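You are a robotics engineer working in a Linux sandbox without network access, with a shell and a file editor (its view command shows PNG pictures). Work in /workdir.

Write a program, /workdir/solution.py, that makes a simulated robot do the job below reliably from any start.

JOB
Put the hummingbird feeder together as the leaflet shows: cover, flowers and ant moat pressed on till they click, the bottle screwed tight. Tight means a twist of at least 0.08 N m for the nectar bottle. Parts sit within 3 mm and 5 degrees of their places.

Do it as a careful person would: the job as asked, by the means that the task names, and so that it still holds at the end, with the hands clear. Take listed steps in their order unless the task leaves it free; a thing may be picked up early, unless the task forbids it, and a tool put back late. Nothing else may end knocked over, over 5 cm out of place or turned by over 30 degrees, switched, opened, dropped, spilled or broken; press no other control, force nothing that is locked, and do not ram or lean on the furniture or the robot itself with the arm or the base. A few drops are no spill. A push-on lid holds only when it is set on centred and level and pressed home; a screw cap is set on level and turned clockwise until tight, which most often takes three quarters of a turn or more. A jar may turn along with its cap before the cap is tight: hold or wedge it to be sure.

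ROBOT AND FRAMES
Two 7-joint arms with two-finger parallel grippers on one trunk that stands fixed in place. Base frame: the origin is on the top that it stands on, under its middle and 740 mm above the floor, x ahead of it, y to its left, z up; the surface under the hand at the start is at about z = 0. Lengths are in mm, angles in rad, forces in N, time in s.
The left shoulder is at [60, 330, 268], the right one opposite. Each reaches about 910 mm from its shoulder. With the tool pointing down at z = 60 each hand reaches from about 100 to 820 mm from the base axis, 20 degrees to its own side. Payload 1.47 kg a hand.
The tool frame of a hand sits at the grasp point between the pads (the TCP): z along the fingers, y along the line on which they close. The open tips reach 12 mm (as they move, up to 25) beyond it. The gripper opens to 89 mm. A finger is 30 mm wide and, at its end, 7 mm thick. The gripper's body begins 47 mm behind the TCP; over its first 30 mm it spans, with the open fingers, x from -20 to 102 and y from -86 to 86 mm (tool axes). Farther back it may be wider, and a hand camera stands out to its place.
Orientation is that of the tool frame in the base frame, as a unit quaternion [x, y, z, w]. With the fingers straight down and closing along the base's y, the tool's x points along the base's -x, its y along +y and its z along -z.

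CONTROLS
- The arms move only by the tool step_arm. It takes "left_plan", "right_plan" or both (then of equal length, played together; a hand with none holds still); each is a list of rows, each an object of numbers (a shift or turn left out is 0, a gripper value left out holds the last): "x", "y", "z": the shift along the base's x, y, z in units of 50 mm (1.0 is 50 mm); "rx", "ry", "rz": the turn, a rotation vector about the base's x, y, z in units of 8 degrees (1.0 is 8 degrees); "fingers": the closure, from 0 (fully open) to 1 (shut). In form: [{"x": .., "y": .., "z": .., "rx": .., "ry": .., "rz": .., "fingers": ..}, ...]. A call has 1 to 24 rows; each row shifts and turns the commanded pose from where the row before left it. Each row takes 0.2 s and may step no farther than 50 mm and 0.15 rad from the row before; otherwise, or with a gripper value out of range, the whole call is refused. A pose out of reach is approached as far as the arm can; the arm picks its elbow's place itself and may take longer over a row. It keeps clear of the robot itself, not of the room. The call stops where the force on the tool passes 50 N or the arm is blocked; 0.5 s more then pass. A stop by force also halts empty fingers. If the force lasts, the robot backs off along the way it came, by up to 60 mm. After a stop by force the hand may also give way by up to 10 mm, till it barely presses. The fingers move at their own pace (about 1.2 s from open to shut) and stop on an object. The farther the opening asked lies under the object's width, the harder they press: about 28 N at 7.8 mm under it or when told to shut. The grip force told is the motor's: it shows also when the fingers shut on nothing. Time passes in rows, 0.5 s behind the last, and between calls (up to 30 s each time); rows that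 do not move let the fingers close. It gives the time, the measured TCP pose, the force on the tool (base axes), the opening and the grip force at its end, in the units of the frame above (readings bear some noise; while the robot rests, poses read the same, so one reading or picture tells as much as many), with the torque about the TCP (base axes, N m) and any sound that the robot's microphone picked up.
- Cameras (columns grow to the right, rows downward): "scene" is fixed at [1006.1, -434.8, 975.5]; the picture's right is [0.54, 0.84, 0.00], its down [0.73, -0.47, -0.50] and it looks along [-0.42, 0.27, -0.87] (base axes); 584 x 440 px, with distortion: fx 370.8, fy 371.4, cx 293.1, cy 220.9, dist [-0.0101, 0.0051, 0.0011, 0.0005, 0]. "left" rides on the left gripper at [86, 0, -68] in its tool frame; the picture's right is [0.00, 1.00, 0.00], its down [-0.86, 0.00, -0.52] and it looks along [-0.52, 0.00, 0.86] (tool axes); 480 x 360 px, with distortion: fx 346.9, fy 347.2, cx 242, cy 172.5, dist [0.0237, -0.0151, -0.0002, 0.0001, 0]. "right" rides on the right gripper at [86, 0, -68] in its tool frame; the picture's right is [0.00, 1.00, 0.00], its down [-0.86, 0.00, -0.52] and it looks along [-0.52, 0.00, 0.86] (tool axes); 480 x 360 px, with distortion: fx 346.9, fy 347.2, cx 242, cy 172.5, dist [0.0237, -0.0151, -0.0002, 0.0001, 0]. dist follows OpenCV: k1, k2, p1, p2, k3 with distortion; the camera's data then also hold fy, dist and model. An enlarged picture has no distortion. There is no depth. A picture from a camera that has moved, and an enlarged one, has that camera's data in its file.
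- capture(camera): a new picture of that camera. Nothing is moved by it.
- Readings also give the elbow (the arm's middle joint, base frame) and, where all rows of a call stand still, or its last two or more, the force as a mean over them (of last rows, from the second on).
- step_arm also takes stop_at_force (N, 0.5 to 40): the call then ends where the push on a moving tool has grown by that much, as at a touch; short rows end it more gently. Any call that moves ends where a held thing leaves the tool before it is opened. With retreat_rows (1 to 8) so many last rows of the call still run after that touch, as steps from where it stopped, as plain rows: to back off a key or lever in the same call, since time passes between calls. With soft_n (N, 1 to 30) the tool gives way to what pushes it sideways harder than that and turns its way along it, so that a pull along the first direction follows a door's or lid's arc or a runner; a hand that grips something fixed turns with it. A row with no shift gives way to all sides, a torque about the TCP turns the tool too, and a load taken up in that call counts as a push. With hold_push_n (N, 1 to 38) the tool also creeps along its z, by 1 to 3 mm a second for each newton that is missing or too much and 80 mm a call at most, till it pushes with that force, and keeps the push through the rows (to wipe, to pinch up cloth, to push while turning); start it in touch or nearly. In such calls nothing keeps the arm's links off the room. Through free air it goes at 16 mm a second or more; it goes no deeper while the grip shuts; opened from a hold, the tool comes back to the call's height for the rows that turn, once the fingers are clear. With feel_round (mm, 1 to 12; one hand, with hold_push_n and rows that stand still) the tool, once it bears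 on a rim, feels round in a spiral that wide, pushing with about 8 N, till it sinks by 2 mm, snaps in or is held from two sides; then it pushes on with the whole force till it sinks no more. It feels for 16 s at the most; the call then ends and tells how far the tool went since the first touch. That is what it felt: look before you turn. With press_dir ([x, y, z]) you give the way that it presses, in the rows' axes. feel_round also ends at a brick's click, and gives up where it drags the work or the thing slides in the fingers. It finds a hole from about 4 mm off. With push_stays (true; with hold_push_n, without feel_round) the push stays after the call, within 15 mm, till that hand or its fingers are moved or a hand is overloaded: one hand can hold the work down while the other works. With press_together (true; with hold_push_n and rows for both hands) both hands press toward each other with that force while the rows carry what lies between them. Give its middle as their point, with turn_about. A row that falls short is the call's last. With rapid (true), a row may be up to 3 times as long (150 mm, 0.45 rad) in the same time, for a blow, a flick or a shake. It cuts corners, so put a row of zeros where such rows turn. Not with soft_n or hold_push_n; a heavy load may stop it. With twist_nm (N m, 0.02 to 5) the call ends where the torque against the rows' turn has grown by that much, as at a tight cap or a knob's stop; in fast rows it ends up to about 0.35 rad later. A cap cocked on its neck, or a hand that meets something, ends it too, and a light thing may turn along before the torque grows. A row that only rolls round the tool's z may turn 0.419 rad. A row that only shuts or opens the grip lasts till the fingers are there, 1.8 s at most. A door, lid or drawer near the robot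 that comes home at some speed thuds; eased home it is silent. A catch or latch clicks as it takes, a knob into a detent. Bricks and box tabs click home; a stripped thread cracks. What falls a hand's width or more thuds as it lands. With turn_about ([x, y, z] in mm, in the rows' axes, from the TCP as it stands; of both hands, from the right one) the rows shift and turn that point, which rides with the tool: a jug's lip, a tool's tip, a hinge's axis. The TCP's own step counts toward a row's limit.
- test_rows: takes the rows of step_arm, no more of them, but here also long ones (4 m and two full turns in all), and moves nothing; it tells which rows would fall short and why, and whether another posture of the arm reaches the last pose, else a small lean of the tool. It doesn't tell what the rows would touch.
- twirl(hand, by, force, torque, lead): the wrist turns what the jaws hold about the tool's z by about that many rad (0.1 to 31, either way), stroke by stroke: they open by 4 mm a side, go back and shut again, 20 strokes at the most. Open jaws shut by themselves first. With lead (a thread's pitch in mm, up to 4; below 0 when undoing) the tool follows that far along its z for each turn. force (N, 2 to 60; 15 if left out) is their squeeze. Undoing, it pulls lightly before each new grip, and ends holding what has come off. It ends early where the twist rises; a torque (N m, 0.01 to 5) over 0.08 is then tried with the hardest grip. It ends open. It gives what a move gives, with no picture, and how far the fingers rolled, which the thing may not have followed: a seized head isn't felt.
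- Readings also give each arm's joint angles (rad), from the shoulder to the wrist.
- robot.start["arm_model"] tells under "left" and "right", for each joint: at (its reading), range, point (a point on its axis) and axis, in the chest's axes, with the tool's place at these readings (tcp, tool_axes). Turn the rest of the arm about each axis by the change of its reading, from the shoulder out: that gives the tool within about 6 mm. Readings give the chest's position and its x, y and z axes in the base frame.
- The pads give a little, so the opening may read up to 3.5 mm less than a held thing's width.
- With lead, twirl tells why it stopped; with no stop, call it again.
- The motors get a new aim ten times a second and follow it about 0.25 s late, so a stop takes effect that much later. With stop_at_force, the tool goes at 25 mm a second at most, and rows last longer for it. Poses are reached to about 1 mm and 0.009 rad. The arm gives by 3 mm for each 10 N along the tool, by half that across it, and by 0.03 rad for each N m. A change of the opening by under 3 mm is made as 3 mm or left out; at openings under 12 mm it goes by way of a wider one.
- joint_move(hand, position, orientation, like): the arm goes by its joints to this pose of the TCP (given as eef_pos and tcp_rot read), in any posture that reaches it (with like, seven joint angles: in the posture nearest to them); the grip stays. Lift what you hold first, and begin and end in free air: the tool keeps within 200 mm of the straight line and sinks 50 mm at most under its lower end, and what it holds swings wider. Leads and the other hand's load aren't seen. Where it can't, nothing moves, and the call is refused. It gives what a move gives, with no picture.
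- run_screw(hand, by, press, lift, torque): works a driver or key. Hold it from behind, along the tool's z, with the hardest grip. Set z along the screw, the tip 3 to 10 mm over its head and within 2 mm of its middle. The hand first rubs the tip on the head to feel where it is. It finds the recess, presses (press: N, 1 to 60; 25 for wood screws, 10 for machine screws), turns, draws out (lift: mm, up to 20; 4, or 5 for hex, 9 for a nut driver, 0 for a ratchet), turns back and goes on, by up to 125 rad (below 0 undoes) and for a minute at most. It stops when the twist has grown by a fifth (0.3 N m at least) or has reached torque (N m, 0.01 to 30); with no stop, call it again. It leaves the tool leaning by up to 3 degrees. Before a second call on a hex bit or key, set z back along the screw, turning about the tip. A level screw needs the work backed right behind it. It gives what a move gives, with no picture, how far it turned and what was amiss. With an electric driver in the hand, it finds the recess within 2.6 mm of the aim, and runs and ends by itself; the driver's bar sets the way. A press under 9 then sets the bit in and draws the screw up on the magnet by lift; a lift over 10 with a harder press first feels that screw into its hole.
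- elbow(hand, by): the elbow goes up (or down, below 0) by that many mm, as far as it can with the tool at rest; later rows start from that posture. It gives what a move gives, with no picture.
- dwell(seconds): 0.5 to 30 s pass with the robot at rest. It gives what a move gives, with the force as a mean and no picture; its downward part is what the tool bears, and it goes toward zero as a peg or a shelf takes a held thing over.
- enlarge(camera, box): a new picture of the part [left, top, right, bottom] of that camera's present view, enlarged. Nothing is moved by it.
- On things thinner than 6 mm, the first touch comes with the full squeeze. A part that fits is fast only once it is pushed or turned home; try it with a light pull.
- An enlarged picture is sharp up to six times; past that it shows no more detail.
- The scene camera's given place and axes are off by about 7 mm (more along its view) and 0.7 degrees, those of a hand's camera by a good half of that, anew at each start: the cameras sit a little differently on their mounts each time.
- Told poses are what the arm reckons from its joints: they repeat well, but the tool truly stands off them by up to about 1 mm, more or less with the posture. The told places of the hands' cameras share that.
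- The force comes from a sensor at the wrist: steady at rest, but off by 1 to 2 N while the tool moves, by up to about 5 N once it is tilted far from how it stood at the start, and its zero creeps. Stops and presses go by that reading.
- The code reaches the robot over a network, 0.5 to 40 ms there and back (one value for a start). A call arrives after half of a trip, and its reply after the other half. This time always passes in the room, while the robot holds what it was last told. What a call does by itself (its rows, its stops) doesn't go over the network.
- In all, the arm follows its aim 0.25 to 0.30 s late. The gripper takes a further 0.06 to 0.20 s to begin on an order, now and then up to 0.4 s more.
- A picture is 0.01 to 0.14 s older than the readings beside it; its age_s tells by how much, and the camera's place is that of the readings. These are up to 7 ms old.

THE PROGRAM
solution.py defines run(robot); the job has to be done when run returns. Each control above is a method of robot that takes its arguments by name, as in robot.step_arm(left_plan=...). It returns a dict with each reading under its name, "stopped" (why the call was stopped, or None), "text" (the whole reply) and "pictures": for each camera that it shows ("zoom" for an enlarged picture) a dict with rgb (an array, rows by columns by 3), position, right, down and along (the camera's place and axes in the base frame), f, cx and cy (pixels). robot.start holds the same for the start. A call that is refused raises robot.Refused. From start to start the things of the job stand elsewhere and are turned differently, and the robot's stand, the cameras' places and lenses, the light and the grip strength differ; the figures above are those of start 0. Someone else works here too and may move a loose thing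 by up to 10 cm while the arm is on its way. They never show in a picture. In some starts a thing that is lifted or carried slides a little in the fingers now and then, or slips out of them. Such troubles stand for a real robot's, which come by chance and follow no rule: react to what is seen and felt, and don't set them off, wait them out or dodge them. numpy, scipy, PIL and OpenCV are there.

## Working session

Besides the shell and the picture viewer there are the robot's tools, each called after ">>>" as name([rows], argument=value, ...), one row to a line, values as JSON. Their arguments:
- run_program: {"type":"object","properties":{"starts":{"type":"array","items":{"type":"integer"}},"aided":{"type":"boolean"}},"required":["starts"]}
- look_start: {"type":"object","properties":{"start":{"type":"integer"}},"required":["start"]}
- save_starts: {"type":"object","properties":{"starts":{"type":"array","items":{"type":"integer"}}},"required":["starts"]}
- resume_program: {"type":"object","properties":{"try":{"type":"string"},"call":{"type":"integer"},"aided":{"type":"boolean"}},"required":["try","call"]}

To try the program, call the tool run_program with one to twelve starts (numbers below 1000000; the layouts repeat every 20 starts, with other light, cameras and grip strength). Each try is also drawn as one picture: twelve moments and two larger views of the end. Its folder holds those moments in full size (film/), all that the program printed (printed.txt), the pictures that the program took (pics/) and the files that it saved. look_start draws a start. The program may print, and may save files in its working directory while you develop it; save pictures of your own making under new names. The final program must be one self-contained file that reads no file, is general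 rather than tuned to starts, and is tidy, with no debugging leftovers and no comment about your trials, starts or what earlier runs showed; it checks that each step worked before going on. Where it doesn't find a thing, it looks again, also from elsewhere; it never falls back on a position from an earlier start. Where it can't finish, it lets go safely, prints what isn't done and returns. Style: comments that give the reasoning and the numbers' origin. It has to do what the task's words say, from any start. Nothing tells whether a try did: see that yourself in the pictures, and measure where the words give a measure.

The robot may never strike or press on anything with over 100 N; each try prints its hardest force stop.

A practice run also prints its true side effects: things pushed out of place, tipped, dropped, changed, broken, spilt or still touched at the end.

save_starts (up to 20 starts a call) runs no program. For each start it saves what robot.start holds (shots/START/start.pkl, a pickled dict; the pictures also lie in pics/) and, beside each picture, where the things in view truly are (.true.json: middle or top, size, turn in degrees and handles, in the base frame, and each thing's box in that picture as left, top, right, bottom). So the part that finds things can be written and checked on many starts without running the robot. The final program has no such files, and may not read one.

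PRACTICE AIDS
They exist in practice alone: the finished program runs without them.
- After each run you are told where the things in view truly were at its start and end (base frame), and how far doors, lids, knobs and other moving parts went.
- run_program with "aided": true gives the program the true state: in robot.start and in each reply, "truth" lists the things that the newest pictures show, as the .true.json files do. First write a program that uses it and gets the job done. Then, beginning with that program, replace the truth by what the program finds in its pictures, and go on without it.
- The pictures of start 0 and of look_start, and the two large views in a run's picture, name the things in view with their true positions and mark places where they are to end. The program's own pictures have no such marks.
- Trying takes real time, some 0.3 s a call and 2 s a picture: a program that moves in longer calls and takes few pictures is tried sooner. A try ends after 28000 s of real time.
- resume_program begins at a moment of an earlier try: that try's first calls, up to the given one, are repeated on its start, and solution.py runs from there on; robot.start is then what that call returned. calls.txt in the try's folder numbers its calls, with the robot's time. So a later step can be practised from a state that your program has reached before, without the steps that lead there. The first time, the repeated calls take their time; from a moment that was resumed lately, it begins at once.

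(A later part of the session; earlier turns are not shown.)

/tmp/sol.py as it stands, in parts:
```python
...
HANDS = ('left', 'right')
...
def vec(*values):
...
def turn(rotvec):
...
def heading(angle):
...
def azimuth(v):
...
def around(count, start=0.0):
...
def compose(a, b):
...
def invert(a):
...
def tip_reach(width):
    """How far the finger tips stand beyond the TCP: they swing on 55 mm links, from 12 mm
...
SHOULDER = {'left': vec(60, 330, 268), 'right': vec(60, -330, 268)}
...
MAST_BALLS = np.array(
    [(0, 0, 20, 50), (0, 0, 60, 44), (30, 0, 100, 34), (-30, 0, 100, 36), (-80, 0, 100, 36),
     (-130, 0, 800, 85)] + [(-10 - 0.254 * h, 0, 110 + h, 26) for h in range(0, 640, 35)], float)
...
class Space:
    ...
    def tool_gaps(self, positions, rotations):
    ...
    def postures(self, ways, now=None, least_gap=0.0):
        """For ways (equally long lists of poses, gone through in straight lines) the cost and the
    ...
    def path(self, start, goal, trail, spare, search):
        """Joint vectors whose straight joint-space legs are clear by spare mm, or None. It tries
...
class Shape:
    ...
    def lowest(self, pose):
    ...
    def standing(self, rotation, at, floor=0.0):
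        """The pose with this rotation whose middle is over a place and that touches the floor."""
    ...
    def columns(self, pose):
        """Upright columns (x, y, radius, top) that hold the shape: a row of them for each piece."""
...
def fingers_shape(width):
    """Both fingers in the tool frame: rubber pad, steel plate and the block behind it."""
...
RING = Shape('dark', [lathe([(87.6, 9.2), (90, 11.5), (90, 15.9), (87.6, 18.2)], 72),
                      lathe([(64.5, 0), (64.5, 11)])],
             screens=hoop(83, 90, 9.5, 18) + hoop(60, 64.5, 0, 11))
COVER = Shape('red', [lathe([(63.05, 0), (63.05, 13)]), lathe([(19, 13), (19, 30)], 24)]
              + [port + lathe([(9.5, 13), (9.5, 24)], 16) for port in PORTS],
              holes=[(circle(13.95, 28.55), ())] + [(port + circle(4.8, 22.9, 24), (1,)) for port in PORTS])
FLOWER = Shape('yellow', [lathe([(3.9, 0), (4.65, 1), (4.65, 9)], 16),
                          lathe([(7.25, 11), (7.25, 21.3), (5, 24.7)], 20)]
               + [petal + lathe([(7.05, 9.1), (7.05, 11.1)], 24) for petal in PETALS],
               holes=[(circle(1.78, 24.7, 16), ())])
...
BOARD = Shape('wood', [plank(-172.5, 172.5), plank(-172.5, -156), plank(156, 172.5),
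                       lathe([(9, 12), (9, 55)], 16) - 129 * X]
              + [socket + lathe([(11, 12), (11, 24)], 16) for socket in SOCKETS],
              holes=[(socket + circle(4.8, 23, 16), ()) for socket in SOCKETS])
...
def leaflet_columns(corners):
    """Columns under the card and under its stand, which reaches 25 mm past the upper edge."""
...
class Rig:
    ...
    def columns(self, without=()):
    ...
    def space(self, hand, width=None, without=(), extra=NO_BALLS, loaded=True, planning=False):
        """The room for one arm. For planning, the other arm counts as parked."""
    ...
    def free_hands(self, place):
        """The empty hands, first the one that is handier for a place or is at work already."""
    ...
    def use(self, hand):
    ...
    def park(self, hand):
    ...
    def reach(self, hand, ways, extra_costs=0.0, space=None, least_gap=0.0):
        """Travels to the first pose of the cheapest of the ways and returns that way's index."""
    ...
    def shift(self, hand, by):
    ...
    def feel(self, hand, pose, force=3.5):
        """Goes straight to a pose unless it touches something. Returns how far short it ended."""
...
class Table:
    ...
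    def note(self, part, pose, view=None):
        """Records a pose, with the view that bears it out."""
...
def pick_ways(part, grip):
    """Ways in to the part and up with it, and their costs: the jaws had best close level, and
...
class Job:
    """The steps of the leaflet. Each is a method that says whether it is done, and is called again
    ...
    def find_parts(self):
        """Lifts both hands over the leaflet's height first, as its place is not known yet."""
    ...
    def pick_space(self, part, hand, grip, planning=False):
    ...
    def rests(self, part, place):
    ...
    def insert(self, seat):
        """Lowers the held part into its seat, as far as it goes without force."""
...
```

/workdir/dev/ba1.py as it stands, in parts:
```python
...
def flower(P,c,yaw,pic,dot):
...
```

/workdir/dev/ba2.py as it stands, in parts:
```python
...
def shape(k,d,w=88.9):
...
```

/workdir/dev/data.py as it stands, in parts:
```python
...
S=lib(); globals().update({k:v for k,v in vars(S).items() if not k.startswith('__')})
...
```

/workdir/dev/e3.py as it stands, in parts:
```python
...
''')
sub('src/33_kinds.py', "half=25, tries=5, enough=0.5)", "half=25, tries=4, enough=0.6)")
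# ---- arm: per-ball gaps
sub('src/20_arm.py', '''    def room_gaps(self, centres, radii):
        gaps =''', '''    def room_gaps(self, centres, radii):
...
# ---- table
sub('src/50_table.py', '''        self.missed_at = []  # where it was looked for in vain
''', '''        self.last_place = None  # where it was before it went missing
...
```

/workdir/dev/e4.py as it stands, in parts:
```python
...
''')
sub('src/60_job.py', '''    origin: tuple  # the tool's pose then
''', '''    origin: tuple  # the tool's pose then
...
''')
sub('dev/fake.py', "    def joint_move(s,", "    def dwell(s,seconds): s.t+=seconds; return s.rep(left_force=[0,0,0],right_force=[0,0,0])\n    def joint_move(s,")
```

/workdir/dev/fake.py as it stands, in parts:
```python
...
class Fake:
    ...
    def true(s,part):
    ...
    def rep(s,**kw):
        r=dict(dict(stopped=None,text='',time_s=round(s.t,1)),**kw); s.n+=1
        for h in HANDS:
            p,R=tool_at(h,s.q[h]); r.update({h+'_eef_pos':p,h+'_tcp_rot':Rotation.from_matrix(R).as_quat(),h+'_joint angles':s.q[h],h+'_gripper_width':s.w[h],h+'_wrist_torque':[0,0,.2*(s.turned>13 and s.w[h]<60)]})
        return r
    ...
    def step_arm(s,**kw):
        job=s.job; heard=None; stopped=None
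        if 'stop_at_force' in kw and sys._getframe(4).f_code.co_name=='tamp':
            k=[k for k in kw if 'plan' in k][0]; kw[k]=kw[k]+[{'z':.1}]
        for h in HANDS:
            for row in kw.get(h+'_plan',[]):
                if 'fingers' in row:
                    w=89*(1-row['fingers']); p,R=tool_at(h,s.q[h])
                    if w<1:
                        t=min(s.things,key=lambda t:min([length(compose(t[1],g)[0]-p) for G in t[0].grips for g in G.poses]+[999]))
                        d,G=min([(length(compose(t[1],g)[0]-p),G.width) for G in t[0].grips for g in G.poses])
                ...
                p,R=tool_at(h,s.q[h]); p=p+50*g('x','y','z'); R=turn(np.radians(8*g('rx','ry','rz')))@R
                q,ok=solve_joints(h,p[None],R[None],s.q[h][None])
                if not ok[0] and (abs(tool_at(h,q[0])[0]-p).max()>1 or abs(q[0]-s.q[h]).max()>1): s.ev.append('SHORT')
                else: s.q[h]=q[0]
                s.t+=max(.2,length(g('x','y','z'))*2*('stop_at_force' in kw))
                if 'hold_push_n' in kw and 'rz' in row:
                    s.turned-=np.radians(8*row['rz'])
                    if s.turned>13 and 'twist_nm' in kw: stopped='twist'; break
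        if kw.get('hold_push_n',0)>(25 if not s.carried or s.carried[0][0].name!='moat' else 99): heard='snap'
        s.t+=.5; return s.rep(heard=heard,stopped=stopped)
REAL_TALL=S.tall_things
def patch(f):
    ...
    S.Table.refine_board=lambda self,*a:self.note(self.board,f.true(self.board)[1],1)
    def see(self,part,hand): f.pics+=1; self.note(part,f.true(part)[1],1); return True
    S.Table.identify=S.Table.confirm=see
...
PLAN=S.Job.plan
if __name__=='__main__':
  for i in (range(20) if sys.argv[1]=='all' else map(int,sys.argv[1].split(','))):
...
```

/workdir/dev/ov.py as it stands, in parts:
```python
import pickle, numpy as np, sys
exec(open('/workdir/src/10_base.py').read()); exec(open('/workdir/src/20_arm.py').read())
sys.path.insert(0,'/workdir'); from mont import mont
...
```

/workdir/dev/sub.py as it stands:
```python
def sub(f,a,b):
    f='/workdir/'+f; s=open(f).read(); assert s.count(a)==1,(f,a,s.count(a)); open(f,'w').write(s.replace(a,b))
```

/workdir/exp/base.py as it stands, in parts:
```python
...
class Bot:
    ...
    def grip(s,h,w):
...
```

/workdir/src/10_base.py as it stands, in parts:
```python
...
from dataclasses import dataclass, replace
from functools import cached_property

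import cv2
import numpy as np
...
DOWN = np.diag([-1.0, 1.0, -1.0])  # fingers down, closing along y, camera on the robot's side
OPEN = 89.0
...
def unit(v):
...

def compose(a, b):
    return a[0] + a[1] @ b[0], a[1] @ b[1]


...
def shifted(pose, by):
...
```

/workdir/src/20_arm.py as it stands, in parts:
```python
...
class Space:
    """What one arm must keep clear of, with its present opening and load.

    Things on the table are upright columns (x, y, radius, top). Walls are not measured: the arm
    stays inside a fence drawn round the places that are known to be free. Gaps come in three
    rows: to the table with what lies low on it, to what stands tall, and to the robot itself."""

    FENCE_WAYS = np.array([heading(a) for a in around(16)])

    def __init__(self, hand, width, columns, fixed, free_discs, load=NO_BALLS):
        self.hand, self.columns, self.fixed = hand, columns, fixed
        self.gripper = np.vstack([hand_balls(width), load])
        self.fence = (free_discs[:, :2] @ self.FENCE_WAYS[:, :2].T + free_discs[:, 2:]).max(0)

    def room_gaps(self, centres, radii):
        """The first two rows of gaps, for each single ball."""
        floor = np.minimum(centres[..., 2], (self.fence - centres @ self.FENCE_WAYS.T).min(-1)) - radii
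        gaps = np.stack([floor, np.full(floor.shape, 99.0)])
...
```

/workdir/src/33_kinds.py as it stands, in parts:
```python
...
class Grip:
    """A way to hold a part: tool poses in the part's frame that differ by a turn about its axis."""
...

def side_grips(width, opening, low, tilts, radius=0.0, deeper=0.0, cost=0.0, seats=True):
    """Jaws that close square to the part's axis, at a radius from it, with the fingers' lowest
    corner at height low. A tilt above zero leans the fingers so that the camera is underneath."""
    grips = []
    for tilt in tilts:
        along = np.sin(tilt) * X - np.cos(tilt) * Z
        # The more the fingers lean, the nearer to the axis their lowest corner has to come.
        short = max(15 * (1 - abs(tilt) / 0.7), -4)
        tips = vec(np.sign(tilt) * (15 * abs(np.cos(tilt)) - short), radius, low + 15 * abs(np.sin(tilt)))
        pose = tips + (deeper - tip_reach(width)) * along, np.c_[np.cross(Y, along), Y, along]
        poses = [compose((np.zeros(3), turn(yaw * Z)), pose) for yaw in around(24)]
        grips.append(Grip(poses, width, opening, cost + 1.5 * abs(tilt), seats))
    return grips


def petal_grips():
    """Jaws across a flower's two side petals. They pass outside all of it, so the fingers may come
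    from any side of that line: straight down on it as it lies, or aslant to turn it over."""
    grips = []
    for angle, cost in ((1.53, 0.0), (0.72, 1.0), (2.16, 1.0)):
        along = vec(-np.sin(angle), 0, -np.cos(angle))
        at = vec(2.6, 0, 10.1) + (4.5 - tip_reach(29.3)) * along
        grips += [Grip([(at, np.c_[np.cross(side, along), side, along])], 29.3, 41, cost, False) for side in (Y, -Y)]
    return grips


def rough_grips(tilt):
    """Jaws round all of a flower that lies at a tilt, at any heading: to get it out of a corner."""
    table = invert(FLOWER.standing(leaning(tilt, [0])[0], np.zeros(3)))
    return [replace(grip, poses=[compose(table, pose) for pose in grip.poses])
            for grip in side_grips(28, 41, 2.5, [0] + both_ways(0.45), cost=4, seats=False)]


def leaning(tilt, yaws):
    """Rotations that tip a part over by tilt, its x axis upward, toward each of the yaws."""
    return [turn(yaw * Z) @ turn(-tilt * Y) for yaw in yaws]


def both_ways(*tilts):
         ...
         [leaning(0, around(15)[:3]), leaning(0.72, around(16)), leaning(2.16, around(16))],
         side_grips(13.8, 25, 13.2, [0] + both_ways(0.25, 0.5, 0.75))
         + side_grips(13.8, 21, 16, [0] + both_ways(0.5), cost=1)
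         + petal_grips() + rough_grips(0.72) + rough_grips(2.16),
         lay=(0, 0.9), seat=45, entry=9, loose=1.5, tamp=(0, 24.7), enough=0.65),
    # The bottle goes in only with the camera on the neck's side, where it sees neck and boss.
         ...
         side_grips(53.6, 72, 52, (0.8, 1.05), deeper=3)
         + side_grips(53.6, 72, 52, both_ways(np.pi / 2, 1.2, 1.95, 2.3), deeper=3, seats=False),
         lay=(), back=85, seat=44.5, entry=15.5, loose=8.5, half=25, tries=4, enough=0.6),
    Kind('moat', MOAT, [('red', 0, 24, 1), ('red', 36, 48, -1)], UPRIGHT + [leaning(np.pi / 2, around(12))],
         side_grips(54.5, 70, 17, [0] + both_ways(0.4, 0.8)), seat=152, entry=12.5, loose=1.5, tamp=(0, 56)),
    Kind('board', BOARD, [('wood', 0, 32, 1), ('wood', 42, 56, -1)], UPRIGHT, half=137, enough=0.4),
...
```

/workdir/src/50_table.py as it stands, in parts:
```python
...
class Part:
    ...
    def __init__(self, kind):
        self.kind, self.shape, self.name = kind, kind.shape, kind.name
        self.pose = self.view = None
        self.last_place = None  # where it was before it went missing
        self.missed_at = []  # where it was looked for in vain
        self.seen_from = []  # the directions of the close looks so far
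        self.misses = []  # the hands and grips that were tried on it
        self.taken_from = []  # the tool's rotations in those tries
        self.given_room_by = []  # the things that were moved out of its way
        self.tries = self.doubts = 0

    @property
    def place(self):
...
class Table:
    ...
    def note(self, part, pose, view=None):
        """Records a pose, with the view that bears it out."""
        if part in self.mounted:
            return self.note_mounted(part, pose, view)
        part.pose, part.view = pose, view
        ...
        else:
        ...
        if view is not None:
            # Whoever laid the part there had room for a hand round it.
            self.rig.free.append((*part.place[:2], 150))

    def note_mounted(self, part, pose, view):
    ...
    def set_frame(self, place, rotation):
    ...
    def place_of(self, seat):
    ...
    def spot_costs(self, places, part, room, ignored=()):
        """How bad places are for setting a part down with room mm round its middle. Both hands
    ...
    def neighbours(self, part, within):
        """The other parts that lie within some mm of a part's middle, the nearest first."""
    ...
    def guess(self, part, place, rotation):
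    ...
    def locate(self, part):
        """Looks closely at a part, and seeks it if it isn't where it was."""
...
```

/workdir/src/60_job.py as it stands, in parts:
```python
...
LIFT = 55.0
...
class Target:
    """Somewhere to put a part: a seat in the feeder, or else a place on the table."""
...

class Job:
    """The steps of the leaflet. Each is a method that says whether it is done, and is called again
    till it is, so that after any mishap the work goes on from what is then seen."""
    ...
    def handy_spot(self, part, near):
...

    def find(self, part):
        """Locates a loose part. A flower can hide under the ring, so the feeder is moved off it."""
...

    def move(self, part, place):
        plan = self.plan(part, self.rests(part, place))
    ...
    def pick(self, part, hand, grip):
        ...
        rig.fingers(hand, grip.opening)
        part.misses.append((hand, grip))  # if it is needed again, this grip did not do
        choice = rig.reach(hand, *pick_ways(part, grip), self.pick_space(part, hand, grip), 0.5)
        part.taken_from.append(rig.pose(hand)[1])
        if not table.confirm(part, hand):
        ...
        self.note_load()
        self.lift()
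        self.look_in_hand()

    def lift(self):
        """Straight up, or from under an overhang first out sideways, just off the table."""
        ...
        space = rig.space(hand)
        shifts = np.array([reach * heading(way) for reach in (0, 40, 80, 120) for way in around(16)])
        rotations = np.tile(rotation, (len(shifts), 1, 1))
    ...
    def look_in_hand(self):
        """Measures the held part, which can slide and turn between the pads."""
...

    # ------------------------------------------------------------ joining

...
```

```bash
cd /workdir/dev; cat > fuzz.py <<'EOF'
"""pick coverage: fuzz.py KIND ZONE N  (ZONE: base, mast, board, leaflet, ring, far)"""
import sys; A=sys.argv[1:]
from fake import *
import collections, multiprocessing
def setup():
    f=Fake(4,1); patch(f); job=f.job=S.Job(f); job.find_parts()
    for h in HANDS: job.rig.park(h)
    return f,job
f,job=setup(); T=job.table; rig=job.rig; KEEP=dict(rig.obstacles); FREE=list(rig.free)
def one(a):
    name,zone,seed=a; rng=np.random.default_rng(seed); part=[p for p in T.parts if p.name==name][0]
    rig.obstacles={}; rig.free=list(FREE); rests=part.kind.rests; k=rng.integers(len(rests)) if name=='flower' else 0
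    R=turn(rng.uniform(0,6.3)*Z)@rests[k][0]
    def lay(c): return part.shape.standing(R,c)
    def pts(c): p=lay(c); return p[0]+part.shape.points@R.T
    gap=rng.uniform(0,float(A[3]) if len(A)>3 else 25); az=rng.uniform(-2,2)
    if zone in('base','mast'):
        o=vec(60,330*rng.choice([-1,1]),0) if zone=='base' else np.zeros(3); az=az if zone=='base' else az*.8
        d=200.
        for _ in range(4): d+=78+gap-np.linalg.norm((pts(o+d*heading(az))-o)[:,:2],axis=1).min()
        c=o+d*heading(az)
    elif zone=='far':
        o=vec(60,330*rng.choice([-1,1]),0); d=rng.uniform(700,880); az=rng.uniform(-.3,1.2)*np.sign(o[1]); c=o+d*heading(az)
    else:
        o=vec(rng.uniform(250,550),rng.uniform(-300,300),0); Ro=turn(rng.uniform(0,6.3)*Z)
        if zone=='board': cols=BOARD.columns((o,Ro))
        elif zone=='ring': cols=np.vstack([RING.columns((o+18.4*Z,Ro)),COVER.columns((o+30*Z,Ro))])
        else:
            o[0]+=200; Ro=turn(rng.uniform(-.8,.8)*Z); b,a=Ro[:,0],Ro[:,1]
            cols=leaflet_columns(np.array([o-215*a-100*b,o+215*a-100*b,o+215*a+75*b+270*Z,o-215*a+75*b+270*Z]))
        rig.obstacles['x']=cols; az=rng.uniform(0,6.3) if zone!='leaflet' else azimuth(-b)+az; d=400.
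        for _ in range(12):
            P=pts(o+d*heading(az)); d+=gap-(np.linalg.norm(P[::3,None,:2]-cols[:,:2],axis=-1)-cols[:,2]).min()
        c=o+d*heading(az)
        if min(np.linalg.norm((c-q)[:2]) for q in (0*Z,*SHOULDER.values()))<130+part.shape.size/2: return None
    T.note(part,lay(c),1); ok=[]
    for gi,g in enumerate(part.kind.grips):
        for h in rig.free_hands(c):
            if np.isfinite(job.pick_space(part,h,g,planning=True).postures(pick_ways(part,g)[0],least_gap=.5)[0]).any(): ok.append(gi); break
        if ok and '-a' not in sys.argv: break
    return k,gap,d,az,ok,c,azimuth(R[:,2])-az
if __name__=='__main__':
  for name in A[0].split(','):
    for zone in A[1].split(','):
        t0=time.time(); Rs=[r for r in multiprocessing.Pool(2).map(one,[(name,zone,s) for s in range(int(A[2]))],1) if r]
        for k in sorted({r[0] for r in Rs}):
            g=[r for r in Rs if r[0]==k]; bad=[r for r in g if not r[4]]
            print(name,zone,'rest',k,len(g),'bad',len(bad),sorted((round(r[1]),round(r[2]),round(np.degrees(r[3]))) for r in bad)[-6:],dict(sorted(collections.Counter(r[4][0] for r in g if r[4]).items())),'%.0fs'%(time.time()-t0),flush=True)
EOF
timeout 550 python3 fuzz.py flower base,mast,board,leaflet,ring 90
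```

```text
flower base rest 0 23 bad 13 [(6, 99, -38), (9, 103, -62), (10, 103, 28), (12, 104, -91), (13, 106, 45), (15, 107, -108)] {1: 2, 3: 8} 3s
flower base rest 1 29 bad 12 [(6, 96, -67), (7, 97, 28), (7, 99, -101), (15, 106, 64), (17, 108, 51), (25, 115, 51)] {0: 6, 1: 3, 2: 3, 17: 5} 3s
flower base rest 2 38 bad 28 [(13, 106, 77), (14, 104, 109), (16, 107, -44), (19, 111, 71), (20, 111, -94), (23, 116, -56)] {10: 3, 20: 7} 3s
flower mast rest 0 23 bad 0 [] {0: 17, 1: 6} 3s
flower mast rest 1 29 bad 0 [] {0: 5, 1: 3, 2: 1, 3: 8, 4: 1, 5: 5, 16: 3, 17: 3} 3s
flower mast rest 2 38 bad 0 [] {10: 9, 14: 6, 15: 8, 19: 10, 20: 5} 3s
flower board rest 0 23 bad 0 [] {0: 23} 3s
flower board rest 1 29 bad 0 [] {0: 11, 1: 8, 2: 2, 3: 5, 4: 2, 16: 1} 3s
flower board rest 2 37 bad 0 [] {10: 15, 11: 1, 14: 4, 19: 12, 20: 5} 3s
flower leaflet rest 0 23 bad 4 [(1, 252, -23), (3, 236, 66), (18, 250, 50), (23, 261, -40)] {0: 13, 1: 5, 2: 1} 13s
flower leaflet rest 1 29 bad 6 [(2, 142, -182), (2, 153, -210), (3, 240, -96), (4, 242, 274), (5, 246, 71), (8, 249, 241)] {0: 12, 1: 8, 6: 1, 13: 1, 16: 1} 13s
flower leaflet rest 2 38 bad 15 [(7, 255, 261), (9, 247, 62), (13, 261, 22), (14, 256, -66), (20, 252, 46), (24, 257, 54)] {10: 6, 14: 1, 15: 4, 19: 7, 20: 5} 13s
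flower ring rest 0 23 bad 2 [(2, 105, 23), (2, 106, 46)] {0: 21} 3s
flower ring rest 1 29 bad 2 [(1, 105, 95), (2, 104, 226)] {0: 10, 1: 5, 2: 1, 3: 4, 12: 4, 16: 3} 3s
flower ring rest 2 38 bad 2 [(2, 104, 61), (3, 105, 351)] {10: 4, 14: 12, 19: 20} 3s
```

```bash
cd /workdir/dev; timeout 570 python3 fuzz.py bottle,moat,cover,basin base,mast,board,leaflet,far 40
```

```text
bottle base rest 0 40 bad 18 [(13, 119, -83), (14, 115, -28), (14, 129, 94), (20, 130, -36), (20, 131, 4), (24, 128, -82)] {0: 4, 1: 4, 2: 11, 3: 2, 6: 1} 1s
bottle mast rest 0 40 bad 1 [(5, 113, 60)] {0: 10, 1: 7, 2: 22} 1s
bottle board rest 0 34 bad 0 [] {0: 18, 1: 11, 2: 5} 1s
bottle leaflet rest 0 40 bad 3 [(5, 277, -87), (6, 264, -267), (11, 262, -239)] {0: 7, 1: 12, 2: 14, 3: 3, 6: 1} 2s
bottle far rest 0 40 bad 9 [(7, 846, -61), (8, 868, 51), (9, 878, 37), (14, 824, -66), (18, 875, -31), (25, 857, 16)] {0: 10, 1: 5, 2: 7, 6: 7, 8: 2} 1s
moat base rest 0 40 bad 8 [(7, 112, -105), (12, 116, -87), (13, 118, -83), (18, 123, -50), (22, 127, -59), (24, 129, -71)] {0: 4, 1: 9, 3: 19} 1s
moat mast rest 0 40 bad 0 [] {0: 40} 1s
moat board rest 0 38 bad 0 [] {0: 38} 1s
moat leaflet rest 0 40 bad 2 [(8, 253, 48), (11, 259, 275)] {0: 28, 1: 10} 1s
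moat far rest 0 40 bad 4 [(6, 868, 14), (8, 868, 51), (9, 878, 37), (18, 875, -31)] {0: 3, 1: 18, 2: 1, 3: 14} 1s
cover base rest 0 40 bad 3 [(5, 146, -94), (6, 147, -99), (7, 148, -105)] {0: 17, 1: 18, 3: 2} 1s
cover mast rest 0 40 bad 0 [] {0: 29, 1: 11} 1s
cover board rest 0 30 bad 0 [] {0: 30} 0s
cover leaflet rest 0 39 bad 0 [] {0: 36, 1: 3} 1s
cover far rest 0 40 bad 2 [(9, 878, 37), (18, 875, -31)] {0: 3, 1: 19, 3: 13, 6: 3} 1s
basin base rest 0 40 bad 0 [] {0: 31, 1: 9} 1s
basin mast rest 0 40 bad 0 [] {0: 40} 1s
basin board rest 0 30 bad 0 [] {0: 30} 1s
basin leaflet rest 0 39 bad 0 [] {0: 39} 1s
basin far rest 0 40 bad 4 [(6, 868, 14), (8, 868, 51), (9, 878, 37), (18, 875, -31)] {0: 14, 1: 12, 3: 10} 1s
```

```bash
cd /workdir/dev; cat > /tmp/p4.py <<'EOF'
import sys; sys.path.insert(0,'/workdir/dev')
from sub import sub
f='src/33_kinds.py'
a=open('/workdir/'+f).read()
i=a.index("def side_grips("); j=a.index("def petal_grips(")
a=a[:i]+'''def side_grips(width, opening, low, tilts, radius=0.0, deeper=0.0, short=None, best=0.0, cost=0.0,
               seats=True):
    """Jaws that close square to the part's axis, at a radius from it. The fingers' lowest corner is
    at height low and short of the axis. A tilt above zero leans them with the camera underneath."""
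    grips = []
    for tilt in tilts:
        along = np.sin(tilt) * X - np.cos(tilt) * Z
        # The more the fingers lean, the nearer to the axis their lowest corner has to come.
        before = max(15 * (1 - abs(tilt) / 0.7), -4) if short is None else short
        tips = vec(np.sign(tilt) * (15 * abs(np.cos(tilt)) - before), radius, low + 15 * abs(np.sin(tilt)))
        pose = tips + (deeper - tip_reach(width)) * along, np.c_[np.cross(Y, along), Y, along]
        poses = [compose((np.zeros(3), turn(yaw * Z)), pose) for yaw in around(24)]
        grips.append(Grip(poses, width, opening, cost + 1.5 * abs(tilt - best), seats))
    return grips


'''+a[j:]
i=a.index("def rough_grips("); j=a.index("def leaning(")
a=a[:i]+'''def rough_grips(tilt):
    """Jaws round all of a flower that lies at a tilt, at any heading: to get it out of a corner.
    For the tightest corners the fingers lean far over, or take it with their edge."""
    table = invert(FLOWER.standing(leaning(tilt, [0])[0], np.zeros(3)))
    grips = (side_grips(28, 41, 2.5, [0] + both_ways(0.45, 0.85, 1.2), cost=4, seats=False)
             + side_grips(28, 37, 2.5, both_ways(0.25), short=21, cost=6, seats=False))
    return [replace(grip, poses=[compose(table, pose) for pose in grip.poses]) for grip in grips]


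'''+a[j:]
open('/workdir/'+f,'w').write(a)
sub(f,'''         side_grips(13.8, 25, 13.2, [0] + both_ways(0.25, 0.5, 0.75))
         + side_grips(13.8, 21, 16, [0] + both_ways(0.5), cost=1)
         + petal_grips() + rough_grips(0.72) + rough_grips(2.16),
''','''         side_grips(13.8, 25, 13.2, [0] + both_ways(0.25, 0.5, 0.75), best=0.25)
         + side_grips(13.8, 21, 16, [0] + both_ways(0.5), best=0.25, cost=1)
         + side_grips(13.8, 21, 10.8, both_ways(0.25), short=22, cost=4, seats=False)
         + side_grips(13.8, 21, 13.2, both_ways(1.1), cost=3, seats=False)
         + petal_grips() + rough_grips(0.72) + rough_grips(2.16),
''')
sub(f,'''         + side_grips(53.6, 72, 52, both_ways(np.pi / 2, 1.2, 1.95, 2.3), deeper=3, seats=False),
''','''         + side_grips(53.6, 72, 52, both_ways(np.pi / 2, 1.2, 1.95, 2.3), deeper=3, seats=False)
         + side_grips(27.5, 38, -12, both_ways(np.pi / 2, 1.95, 2.3), deeper=3, cost=4, seats=False)
         + side_grips(53.6, 64, 78, both_ways(np.pi / 2, 1.2, 0.8, 0.5), deeper=3, cost=4, seats=False),
''')
sub(f,'''side_grips(54.5, 70, 17, [0] + both_ways(0.4, 0.8)), seat=152''','''side_grips(54.5, 70, 17, [0] + both_ways(0.4, 0.8, 1.1)), seat=152''')
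EOF
python3 /tmp/p4.py; timeout 550 python3 fuzz.py flower base,mast,leaflet,ring 120;  timeout 570 python3 fuzz.py bottle,moat base,mast,leaflet,far 60
```

```text
flower base rest 0 34 bad 12 [(11, 103, 47), (12, 104, -91), (13, 106, 54), (15, 107, -108), (18, 111, -104), (20, 113, -111)] {1: 3, 3: 10, 10: 7, 13: 2} 7s
flower base rest 1 42 bad 12 [(5, 96, -74), (6, 96, -67), (7, 97, 28), (7, 99, -101), (15, 106, 64), (17, 108, 51)] {0: 10, 1: 3, 2: 3, 10: 1, 12: 1, 21: 7, 26: 2, 27: 3} 7s
flower base rest 2 44 bad 26 [(13, 106, 108), (14, 104, 109), (16, 107, -44), (20, 111, -94), (20, 111, -48), (23, 116, -56)] {14: 3, 30: 8, 33: 1, 35: 4, 36: 2} 7s
flower mast rest 0 34 bad 0 [] {0: 25, 1: 9} 5s
flower mast rest 1 42 bad 0 [] {0: 9, 1: 3, 2: 1, 3: 9, 4: 1, 5: 7, 12: 8, 13: 1, 21: 3} 5s
flower mast rest 2 44 bad 0 [] {14: 11, 18: 6, 19: 10, 27: 1, 29: 11, 30: 5} 5s
flower leaflet rest 0 34 bad 4 [(1, 252, -23), (3, 236, 66), (18, 250, 50), (23, 261, -40)] {0: 20, 1: 9, 2: 1} 22s
flower leaflet rest 1 42 bad 0 [] {0: 18, 1: 8, 3: 2, 5: 1, 6: 1, 10: 4, 17: 3, 26: 2, 27: 3} 22s
flower leaflet rest 2 44 bad 4 [(6, 235, 51), (13, 261, 22), (20, 252, 46), (24, 257, 54)] {14: 7, 18: 1, 19: 5, 29: 8, 30: 5, 35: 6, 36: 8} 22s
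flower ring rest 0 34 bad 0 [] {0: 32, 10: 2} 4s
flower ring rest 1 42 bad 0 [] {0: 14, 1: 6, 2: 2, 3: 6, 10: 11, 16: 1, 20: 1, 27: 1} 4s
flower ring rest 2 44 bad 0 [] {14: 4, 18: 14, 29: 24, 36: 2} 4s
bottle base rest 0 60 bad 5 [(1, 142, -110), (6, 106, -99), (7, 147, -105), (13, 119, -83), (20, 130, -36)] {0: 6, 1: 12, 2: 15, 3: 2, 6: 2, 10: 14, 12: 1, 16: 2, 17: 1} 2s
bottle mast rest 0 60 bad 0 [] {0: 14, 1: 12, 2: 32, 3: 1, 10: 1} 1s
bottle leaflet rest 0 60 bad 0 [] {0: 10, 1: 17, 2: 24, 3: 3, 6: 2, 10: 2, 11: 1, 16: 1} 3s
bottle far rest 0 60 bad 3 [(2, 868, 10), (7, 846, -61), (19, 874, -10)] {0: 17, 1: 5, 2: 13, 6: 9, 8: 4, 10: 4, 12: 4, 14: 1} 1s
moat base rest 0 60 bad 13 [(12, 116, -87), (13, 118, -83), (18, 123, -50), (19, 124, -86), (22, 127, -59), (24, 129, -71)] {0: 9, 1: 15, 3: 23} 1s
moat mast rest 0 60 bad 0 [] {0: 60} 1s
moat leaflet rest 0 60 bad 4 [(0, 261, -60), (8, 253, 48), (11, 259, 275), (21, 265, 47)] {0: 43, 1: 13} 2s
moat far rest 0 60 bad 2 [(9, 878, 37), (18, 875, -31)] {0: 3, 1: 29, 2: 2, 3: 20, 6: 4} 1s
```

```bash
cd /workdir/dev; cat > /tmp/d1.py <<'EOF'
import sys; sys.argv=['x','flower','base','120']; sys.path.insert(0,'/workdir/dev')
from fuzz import *
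n=0
for s in range(120):
    r=one(('flower','base',s))
    if r[4] or r[2]<104: continue
    part=[p for p in T.parts if p.name=='flower'][0]; out=[]
    for gi,g in enumerate(part.kind.grips):
        ways=pick_ways(part,g)[0]; sp=job.pick_space(part,'left',g,planning=True); sp.fixed=MAST_BALLS
        P=np.array([[p[0] for p in w] for w in ways]); R=np.array([[p[1] for p in w] for w in ways])
        G=sp.tool_gaps(P.reshape(-1,3),R.reshape(-1,3,3)).reshape(3,len(ways),3).min(2); b=G.min(0).argmax()
        out.append((G[:,b].min().round(1),gi,int(G[:,b].argmin())))
    print(r[0],r[5].round(),round(r[2]),sorted(out)[::-1][:5]); n+=1
    if n>16: break
EOF
python3 /tmp/d1.py | sed 's/np.float64//g'
```

```text
2 [  53. -440.    0.] 111 [((3.8), 36, 0), ((0.4), 26, 0), ((-2.3), 30, 0), ((-4.5), 15, 0), ((-5.1), 35, 2)]
1 [107. 425.   0.] 106 [((3.8), 27, 0), ((3.8), 26, 0), ((0.1), 21, 2), ((-0.5), 24, 2), ((-0.7), 36, 0)]
0 [  27. -432.    0.] 107 [((2.9), 10, 0), ((2.6), 1, 2), ((-5.9), 8, 2), ((-6.8), 9, 2), ((-6.8), 3, 2)]
2 [ 122. -415.    0.] 105 [((3.8), 36, 0), ((0.2), 30, 2), ((-2.3), 35, 2), ((-3.0), 27, 2), ((-4.0), 33, 2)]
2 [ 124. -426.    0.] 116 [((4.5), 30, 0), ((3.8), 36, 0), ((3.8), 35, 0), ((2.7), 33, 2), ((-6.0), 27, 2)]
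2 [ 133. -407.    0.] 106 [((3.8), 36, 0), ((2.2), 35, 2), ((1.7), 30, 2), ((1.1), 33, 2), ((-9.3), 32, 0)]
1 [129. 414.   0.] 108 [((3.8), 27, 0), ((3.8), 26, 0), ((2.5), 21, 2), ((1.9), 24, 2), ((-0.7), 36, 0)]
2 [ 137. -405.    0.] 107 [((3.8), 36, 0), ((3.8), 35, 0), ((3.8), 30, 2), ((3.2), 33, 2), ((-9.3), 32, 0)]
2 [ 135. -412.    0.] 111 [((4.5), 30, 0), ((3.8), 36, 0), ((3.8), 35, 0), ((0.3), 33, 2), ((-9.3), 32, 0)]
0 [  33. -438.    0.] 111 [((7.8), 1, 2), ((4.4), 10, 2), ((2.6), 22, 0), ((-0.8), 8, 2), ((-2.0), 3, 2)]
2 [ 27. 431.   0.] 106 [((3.8), 36, 0), ((3.8), 35, 0), ((0.1), 30, 2), ((-0.5), 33, 2), ((-9.3), 32, 0)]
0 [123. 415.   0.] 106 [((11.5), 10, 0), ((3.6), 13, 2), ((2.3), 1, 2), ((-0.3), 3, 2), ((-0.8), 8, 2)]
0 [  20. -436.    0.] 113 [((8.1), 1, 2), ((5.9), 10, 0), ((-1.1), 9, 2), ((-1.2), 6, 0), ((-1.2), 5, 0)]
```

```bash
cd /workdir/dev; sed -i 's|    T.note(part,lay(c),1); ok=\[\]|    T.note(part,lay(c),1); ok=[]; rig.free.append((*c[:2],float(os.environ.get("FREE",150))))|' fuzz.py; FREE=300 timeout 550 python3 fuzz.py flower,bottle,moat base 120;  FREE=300 timeout 550 python3 fuzz.py flower,moat leaflet 120
```

```text
flower base rest 0 34 bad 10 [(6, 98, 35), (9, 103, -62), (11, 103, 47), (12, 104, -91), (13, 106, 54), (15, 107, -108)] {1: 3, 3: 12, 10: 7, 13: 2} 8s
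flower base rest 1 42 bad 10 [(5, 95, -30), (5, 96, -74), (6, 96, -67), (7, 97, 28), (15, 106, 64), (17, 108, 51)] {0: 12, 1: 1, 2: 3, 10: 4, 12: 1, 21: 6, 26: 2, 27: 3} 8s
flower base rest 2 44 bad 22 [(10, 101, 108), (13, 103, -113), (13, 105, -54), (13, 106, -46), (16, 107, -44), (20, 111, -48)] {14: 5, 30: 8, 33: 1, 35: 6, 36: 2} 8s
bottle base rest 0 120 bad 0 [] {0: 21, 1: 20, 2: 41, 8: 2, 10: 31, 16: 5} 3s
moat base rest 0 120 bad 1 [(1, 106, -102)] {0: 43, 1: 31, 3: 45} 2s
flower leaflet rest 0 34 bad 3 [(1, 252, -23), (3, 236, 66), (18, 250, 50)] {0: 20, 1: 10, 2: 1} 22s
flower leaflet rest 1 42 bad 0 [] {0: 19, 1: 9, 3: 1, 5: 2, 10: 5, 17: 3, 26: 1, 27: 2} 22s
flower leaflet rest 2 44 bad 3 [(6, 235, 51), (13, 261, 22), (20, 252, 46)] {14: 8, 18: 1, 19: 5, 29: 8, 30: 7, 33: 1, 35: 8, 36: 3} 22s
moat leaflet rest 0 120 bad 2 [(0, 261, -60), (8, 253, 48)] {0: 90, 1: 26, 3: 1, 6: 1} 4s
```

```bash
cd /workdir/dev; cat > /tmp/p5.py <<'EOF'
import sys; sys.path.insert(0,'/workdir/dev')
from sub import sub
f='src/60_job.py'
a=open('/workdir/'+f).read()
i=a.index("    def find(self, part):"); j=a.index("    def move(self, part, place):")
a=a[:i]+a[j:]
k=a.index("    # ------------------------------------------------------------ joining")
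a=a[:k]+'''    # ------------------------------------------------------------ tight corners

    def find(self, part):
        """Locates a loose part. A flower can hide under the ring, so the feeder is moved off it."""
        try:
            self.table.locate(part)
        except Missing:
            if part in self.table.flowers and part.given_room_by.count(self.table.ring) < 3:
                part.given_room_by.append(self.table.ring)
                self.shove()
            raise

    def make_room(self, part):
        """Does one more thing for a part that no hand gets at, the safest first."""
        table = self.table
        for each in table.neighbours(part, part.shape.size / 2 + 70):
            if each in part.given_room_by or each is table.board:
                continue
            part.given_room_by.append(each)
            if each not in table.mounted:
                table.locate(each)
                away = each.place + 120 * unit(each.place - part.place)
                if self.move(each, self.handy_spot(each, away)):
                    return
            elif each is table.ring and self.shove(part):
                return
        if part in table.flowers and part.shape.lowest(part.pose) < 5 and self.nudge(part):
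            return
        part.leeway = min(part.leeway + 75, 300)  # the arm may have to go beyond the fence
        self.rig.free.append((*part.place[:2], part.leeway))

    def shove(self, away_from=None):
        """Slides the feeder 80 mm over the table. The open fingers cradle the ring's rim, which
        they meet 93 mm from the axis, with their tips just over a flower that may lie there."""
        table = self.table
        table.locate(table.anchor)
        centre = table.frame[0]
        costs = sum(table.spot_costs(centre + far * COMPASS, table.ring, 120, table.mounted)
                    for far in (40, 80))
        if away_from is not None:
            costs += 6 * COMPASS @ unit(away_from.place - centre)
        ways = [sweep_way((centre - 103 * way + (30 + tip_reach(OPEN)) * Z, turn(azimuth(way) * Z) @ DOWN),
                          90 * way) for way in COMPASS]
        gone = self.sweep(ways, costs, OPEN, table.mounted)
        if gone is not None:
            table.set_frame(centre + gone * 8 / 9, table.frame[1])
            table.locate(table.anchor)
        return gone is not None

    def nudge(self, flower):
        """Pushes a flower some 70 mm over the table with the tips of the shut fingers."""
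        ways, costs = nudge_ways(self.table, flower)
        gone = self.sweep(ways, costs, 0, [flower])
        if gone is not None:
            self.table.guess(flower, flower.place + gone * 7 / 8, flower.pose[1])
        return gone is not None

    def sweep(self, ways, costs, opening, pushed):
        """Goes along the best of the ways. Returns how far that went sideways, or None."""
        rig = self.rig
        for hand in rig.free_hands(ways[0][0][0]):
            rig.use(hand)
            rig.fingers(hand, opening)
            with suppress(NoWay):
                _, start, _, end, _ = ways[rig.reach(hand, ways, costs, rig.space(hand, without=pushed), 0.5)]
                if rig.feel(hand, start) < 3:
                    rig.feel(hand, end, 8)
                gone = (rig.pose(hand)[0] - start[0]) * (1, 1, 0)
                rig.shift(hand, LIFT * Z - gone / 10)
                return gone
        return None

'''+a[k:]
open('/workdir/'+f,'w').write(a)
sub(f,'''class Job:
''','''def sweep_way(start, shift):
    return [shifted(start, by) for by in (LIFT * Z, 0 * Z, shift / 2, shift, shift + LIFT * Z)]


def nudge_ways(table, flower):
    """Ways for the shut fingers to push a flower, upright or leaning, and their costs."""
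    fingers, ways, costs = fingers_shape(0).points - tip_reach(0) * Z, [], []
    places = flower.place * (1, 1, 0)
    ends = sum(table.spot_costs(places + far * COMPASS, flower, 60) for far in (35, 70))
    for (way, cost), back, aside, roll in product(zip(COMPASS, ends), (0, 0.45, 0.9), (0, 0.4, -0.4), around(4)):
        rotation = turn(azimuth(way) * Z) @ turn(aside * X) @ turn(-back * Y) @ turn(roll * Z) @ DOWN
        tips = places - 33 * way + (3 - (fingers @ rotation[2]).min()) * Z
        ways.append(sweep_way((tips - tip_reach(0) * rotation[:, 2], rotation), 80 * way))
        costs.append(cost + back + abs(aside))
    return ways, np.array(costs)


class Job:
''')
sub('src/10_base.py',"from functools import cached_property\n","from functools import cached_property\nfrom itertools import product\n")
sub('src/10_base.py','''def compose(a, b):''','''COMPASS = np.array([heading(angle) for angle in around(16)])


def compose(a, b):''')
f='src/20_arm.py'
sub(f,'''    FENCE_WAYS = np.array([heading(a) for a in around(16)])

''','')
a=open('/workdir/'+f).read().replace('self.FENCE_WAYS','COMPASS'); open('/workdir/'+f,'w').write(a)
sub('src/60_job.py',"np.array([reach * heading(way) for reach in (0, 40, 80, 120) for way in around(16)])","np.vstack([reach * COMPASS for reach in (0, 40, 80, 120)])")
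f='src/50_table.py'
sub(f,'''        self.tries = self.doubts = 0
''','''        self.leeway = 150  # whoever laid it down had this much room for a hand round it
        self.tries = self.doubts = 0
''')
sub(f,'''            # Whoever laid the part there had room for a hand round it.
            self.rig.free.append((*part.place[:2], 150))
''','''            self.rig.free.append((*part.place[:2], part.leeway))
''')
sub('src/60_job.py','''        self.rig.free.append((*part.place[:2], part.leeway))
''','')
a=open('/workdir/dev/fuzz.py').read()
a=a.replace("    return k,gap","""    if not ok and name=='flower':
        ways,costs=nudge_ways(T,part)
        for h in rig.free_hands(c):
            q=rig.space(h,0,[part],planning=True).postures(ways,least_gap=.5)[0]+costs
            if np.isfinite(q).any(): ok.append(99); w=ways[q.argmin()]; '-w' in sys.argv and print(c.round(),(w[3][0]-w[1][0]).round(),w[1][1][:,2]); break
    return k,gap""")
open('/workdir/dev/fuzz.py','w').write(a)
EOF
python3 /tmp/p5.py; timeout 550 python3 fuzz.py flower base,leaflet 120
```

```text
flower base rest 0 34 bad 8 [(2, 95, 46), (3, 97, -89), (6, 98, 35), (15, 107, -108), (18, 111, -104), (20, 113, -111)] {1: 3, 3: 10, 10: 7, 13: 2, 99: 4} 12s
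flower base rest 1 42 bad 10 [(5, 94, 83), (5, 95, -30), (5, 96, -74), (6, 96, -67), (7, 97, 28), (7, 99, -101)] {0: 10, 1: 3, 2: 3, 10: 1, 12: 1, 21: 7, 26: 2, 27: 3, 99: 2} 12s
flower base rest 2 44 bad 16 [(7, 97, -105), (7, 98, -96), (7, 98, 111), (8, 98, 99), (9, 98, -104), (20, 111, -94)] {14: 3, 30: 8, 33: 1, 35: 4, 36: 2, 99: 10} 12s
flower leaflet rest 0 34 bad 4 [(1, 252, -23), (3, 236, 66), (18, 250, 50), (23, 261, -40)] {0: 20, 1: 9, 2: 1} 23s
flower leaflet rest 1 42 bad 0 [] {0: 18, 1: 8, 3: 2, 5: 1, 6: 1, 10: 4, 17: 3, 26: 2, 27: 3} 23s
flower leaflet rest 2 44 bad 2 [(6, 235, 51), (13, 261, 22)] {14: 7, 18: 1, 19: 5, 29: 8, 30: 5, 35: 6, 36: 8, 99: 2} 23s
```

```bash
cd /workdir/dev; python3 - <<'EOF'
from sub import sub
sub('src/60_job.py',"tips = places - 33 * way + (3","tips = places - 33 * way - 22 * aside * np.cross(Z, way) + (3")
EOF
timeout 550 python3 fuzz.py flower base 120; FREE=300 timeout 550 python3 fuzz.py flower base,leaflet 120
```

```text
flower base rest 0 34 bad 3 [(15, 107, -108), (18, 111, -104), (20, 113, -111)] {1: 3, 3: 10, 10: 7, 13: 2, 99: 9} 10s
flower base rest 1 42 bad 1 [(7, 99, -101)] {0: 10, 1: 3, 2: 3, 10: 1, 12: 1, 21: 7, 26: 2, 27: 3, 99: 11} 10s
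flower base rest 2 44 bad 1 [(7, 98, -96)] {14: 3, 30: 8, 33: 1, 35: 4, 36: 2, 99: 25} 10s
flower base rest 0 34 bad 0 [] {1: 3, 3: 12, 10: 7, 13: 2, 99: 10} 10s
flower base rest 1 42 bad 0 [] {0: 12, 1: 1, 2: 3, 10: 4, 12: 1, 21: 6, 26: 2, 27: 3, 99: 10} 10s
flower base rest 2 44 bad 0 [] {14: 5, 30: 8, 33: 1, 35: 6, 36: 2, 99: 22} 10s
flower leaflet rest 0 34 bad 1 [(1, 252, -23)] {0: 20, 1: 10, 2: 1, 99: 2} 24s
flower leaflet rest 1 42 bad 0 [] {0: 19, 1: 9, 3: 1, 5: 2, 10: 5, 17: 3, 26: 1, 27: 2} 24s
flower leaflet rest 2 44 bad 2 [(6, 235, 51), (13, 261, 22)] {14: 8, 18: 1, 19: 5, 29: 8, 30: 7, 33: 1, 35: 8, 36: 3, 99: 1} 24s
```

```bash
cd /workdir/dev; python3 - <<'EOF'
from sub import sub
sub('src/60_job.py','''        table = self.table
        plan = self.plan(part, [Target(table.place_of(seat), seat=seat) for seat in table.seats(part)])
        if plan is not None:
            self.pick(part, *plan[:2])
            self.insert(plan[2].seat)
        elif not self.move(part, self.handy_spot(part, part.place)):
            self.make_room(part)
        return plan is not None
''','''        table = self.table
        if part.failures < 3:
            plan = self.plan(part, [Target(table.place_of(seat), seat=seat) for seat in table.seats(part)])
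            if plan is not None:
                self.pick(part, *plan[:2])
                self.insert(plan[2].seat)
                return True
            if self.move(part, self.handy_spot(part, part.place)):
                return False
        part.failures = 0
        self.make_room(part)
        return False
''')
sub('src/60_job.py','''        part.misses.append((hand, grip))  # if it is needed again, this grip did not do
''','''        part.misses.append((hand, grip))  # if it is needed again, this grip did not do
        part.failures += 1
''')
sub('src/60_job.py','''        self.lift()
        self.look_in_hand()
''','''        self.lift()
        self.look_in_hand()
        part.failures = 0
''')
sub('src/50_table.py','''        self.tries = self.doubts = 0
''','''        self.failures = 0  # how often in a row it was not got hold of
        self.tries = self.doubts = 0
''')
f='dev/fake.py'
sub(f,"h+'_wrist_torque':[0,0,","h+'_force':[0,0,0],h+'_wrist_torque':[0,0,")
sub(f,"""        if 'stop_at_force' in kw and sys._getframe(4).f_code.co_name=='tamp':""","""        stack=[sys._getframe(i).f_code.co_name for i in range(1,8)]
        if 'press' in stack:
            k=[k for k in kw if 'plan' in k][0]; s.t+=.8; down=kw[k][0]['z']<0; s.pushes=(getattr(s,'pushes',0)+1)*down
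            return s.rep(heard='snap' if s.pushes==5 and not (s.carried and s.carried[0][0].name=='moat') else None)
        if 'nudge' in stack and kw.get('stop_at_force')==8:
            k=[k for k in kw if 'plan' in k][0]; t=s.true(sys._getframe(5).f_locals['flower']); by=sum(vec(r['x'],r['y'],0) for r in kw[k])*50*7/8; t[1]=shifted(t[1],by); s.ev.append('NUDGE')
        if 'shove' in stack and kw.get('stop_at_force')==8: s.ev.append('SHOVE')
        if 'stop_at_force' in kw and sys._getframe(4).f_code.co_name=='tamp':""")
sub(f,"""        if kw.get('hold_push_n',0)>(25 if not s.carried or s.carried[0][0].name!='moat' else 99): heard='snap'\n""","")
sub(f,"def see(self,part,hand): f.pics+=1; self.note(part,f.true(part)[1],1); return True","def see(self,part,hand): f.pics+=1; self.note(part,part.pose if part in self.mounted else f.true(part)[1],1); return True")
EOF
cd ..; ./build.sh exp/dev.py; dev/fall.sh 1
```

```text
0 t=422 cpu=26 site=[460. -60.] bas~r0/0.0 rin>r0 cov>r40 flo>l14 flo>l14 floX flo~l124/NoneR flo~r124/None flo~r88/0.9 flo~r88/0.9 flo>r29 flo>r14 botX bot~l112/None bot>l46 moa>l0 OK
1 t=312 cpu=7 site=[ 450. -144.] rin>r0 cov>r57 flo>r14 flo>r14 flo>r14 flo>r14 bot>l60 moa>l0 OK
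2 t=305 cpu=5 site=[235. -60.] bas~r0/0.0 rin>r0 cov>l0 flo>l14 flo>l14 flo>l14 flo>l14 bot>l60 moa>l0 OK
3 t=347 cpu=19 site=[ 340. -180.] bas~r0/0.0 rin>r0 cov>r23 flo>r14 flo>l14 flo>l14 flo>l29 botX bot~l90/None bot>l60 moa>l0 OK
4 t=324 cpu=6 site=[370. 180.] bas~r0/0.0 rin>r0 cov>r0 flo>r14 flo>l14 flo>l14 flo>l14 botX bot~l90/None bot>r60 moa>l0 OK
5 t=323 cpu=6 site=[205. 150.] bas~r0/0.0 rin>r0 cov>r23 flo>l29 flo>l14 flo>l14 flo>l14 botX bot~l69/None bot>l46 moa>l0 OK
6 t=294 cpu=6 site=[340. 240.] bas~l0/0.0 rin>l0 cov>l23 flo>l29 flo>l14 flo>l14 flo>l14 bot>l60 moa>l0 OK
7 t=302 cpu=6 site=[253. 237.] rin>r0 cov>r0 flo>l14 flo>l14 flo>l29 flo>l29 botX bot~l90/None bot>l60 moa>l0 OK
8 t=303 cpu=5 site=[476. -63.] rin>l0 cov>l0 floX flo~l88/0.9 flo>l14 flo>l29 flo>l14 flo>l14 bot>l46 moa>l23 OK
9 t=298 cpu=6 site=[340. 165.] bas~r0/0.0 rin>r0 cov>l0 flo>l29 flo>l14 flo>l14 flo>l14 bot>l46 moa>l0 OK
10 t=305 cpu=5 site=[413. 233.] rin>l0 cov>l0 flo>l14 flo>l14 flo>l14 flo>l14 botX bot~l90/None bot>r46 moa>l0 OK
11 t=293 cpu=7 site=[422. 135.] rin>r0 cov>r0 flo>r14 flo>r14 flo>r14 flo>l14 bot>l46 moa>r0 OK
12 t=355 cpu=56 site=[ 325. -225.] (moat made up) bas~r0/0.0 rin>r0 cov>r0 floX flo>r14 flo~l14/0R flo>l14 flo>r14 "Not done: the flowers, the bottle, the ant moat"
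13 t=376 cpu=11 site=[325. 225.] bas~l0/0.0 rin>l0 cov>l0 flo>l14 flo>l14 floX flo~l98/NoneR flo>l14 flo~r88/0.9 flo>r14 botX bot~l90/None bot>l60 moa>r0 OK
14 t=317 cpu=7 site=[295. 195.] bas~r0/0.0 rin>r0 cov>r0 flo>l14 flo>l14 flo>l14 flo>l14 botX bot~l69/None bot>l46 moa>l0 OK
15 t=365 cpu=11 site=[235.  30.] bas~r0/0.0 rin>r0 cov>r40 flo>r14 floX flo~l98/NoneR flo>l14 flo>l14 flo~l88/0.9 flo>l14 botX bot~l69/None bot>l46 moa>l0 OK
16 t=321 cpu=15 site=[370. -15.] bas~r0/0.0 rin>r0 cov>r57 flo>l14 flo>l14 flo>l14 flo>l14 botX bot~r112/None bot>r46 moa>r0 OK
17 t=304 cpu=6 site=[340. 165.] bas~r0/0.0 rin>r0 cov>r0 flo>l14 flo>r14 flo>l14 flo>l29 bot>l60 moa>l0 OK
18 t=328 cpu=7 site=[500. -70.] rin>r0 cov>r57 flo>r14 flo>r14 flo>r14 flo>l14 botX bot~r90/None bot>r60 moa>r0 OK
19 t=326 cpu=7 site=[325. 195.] bas~r0/0.0 rin>r0 cov>r0 flo>l14 flo>l14 flo>l14 flo>l14 botX bot~l90/None bot>l60 moa>l0 OK
```

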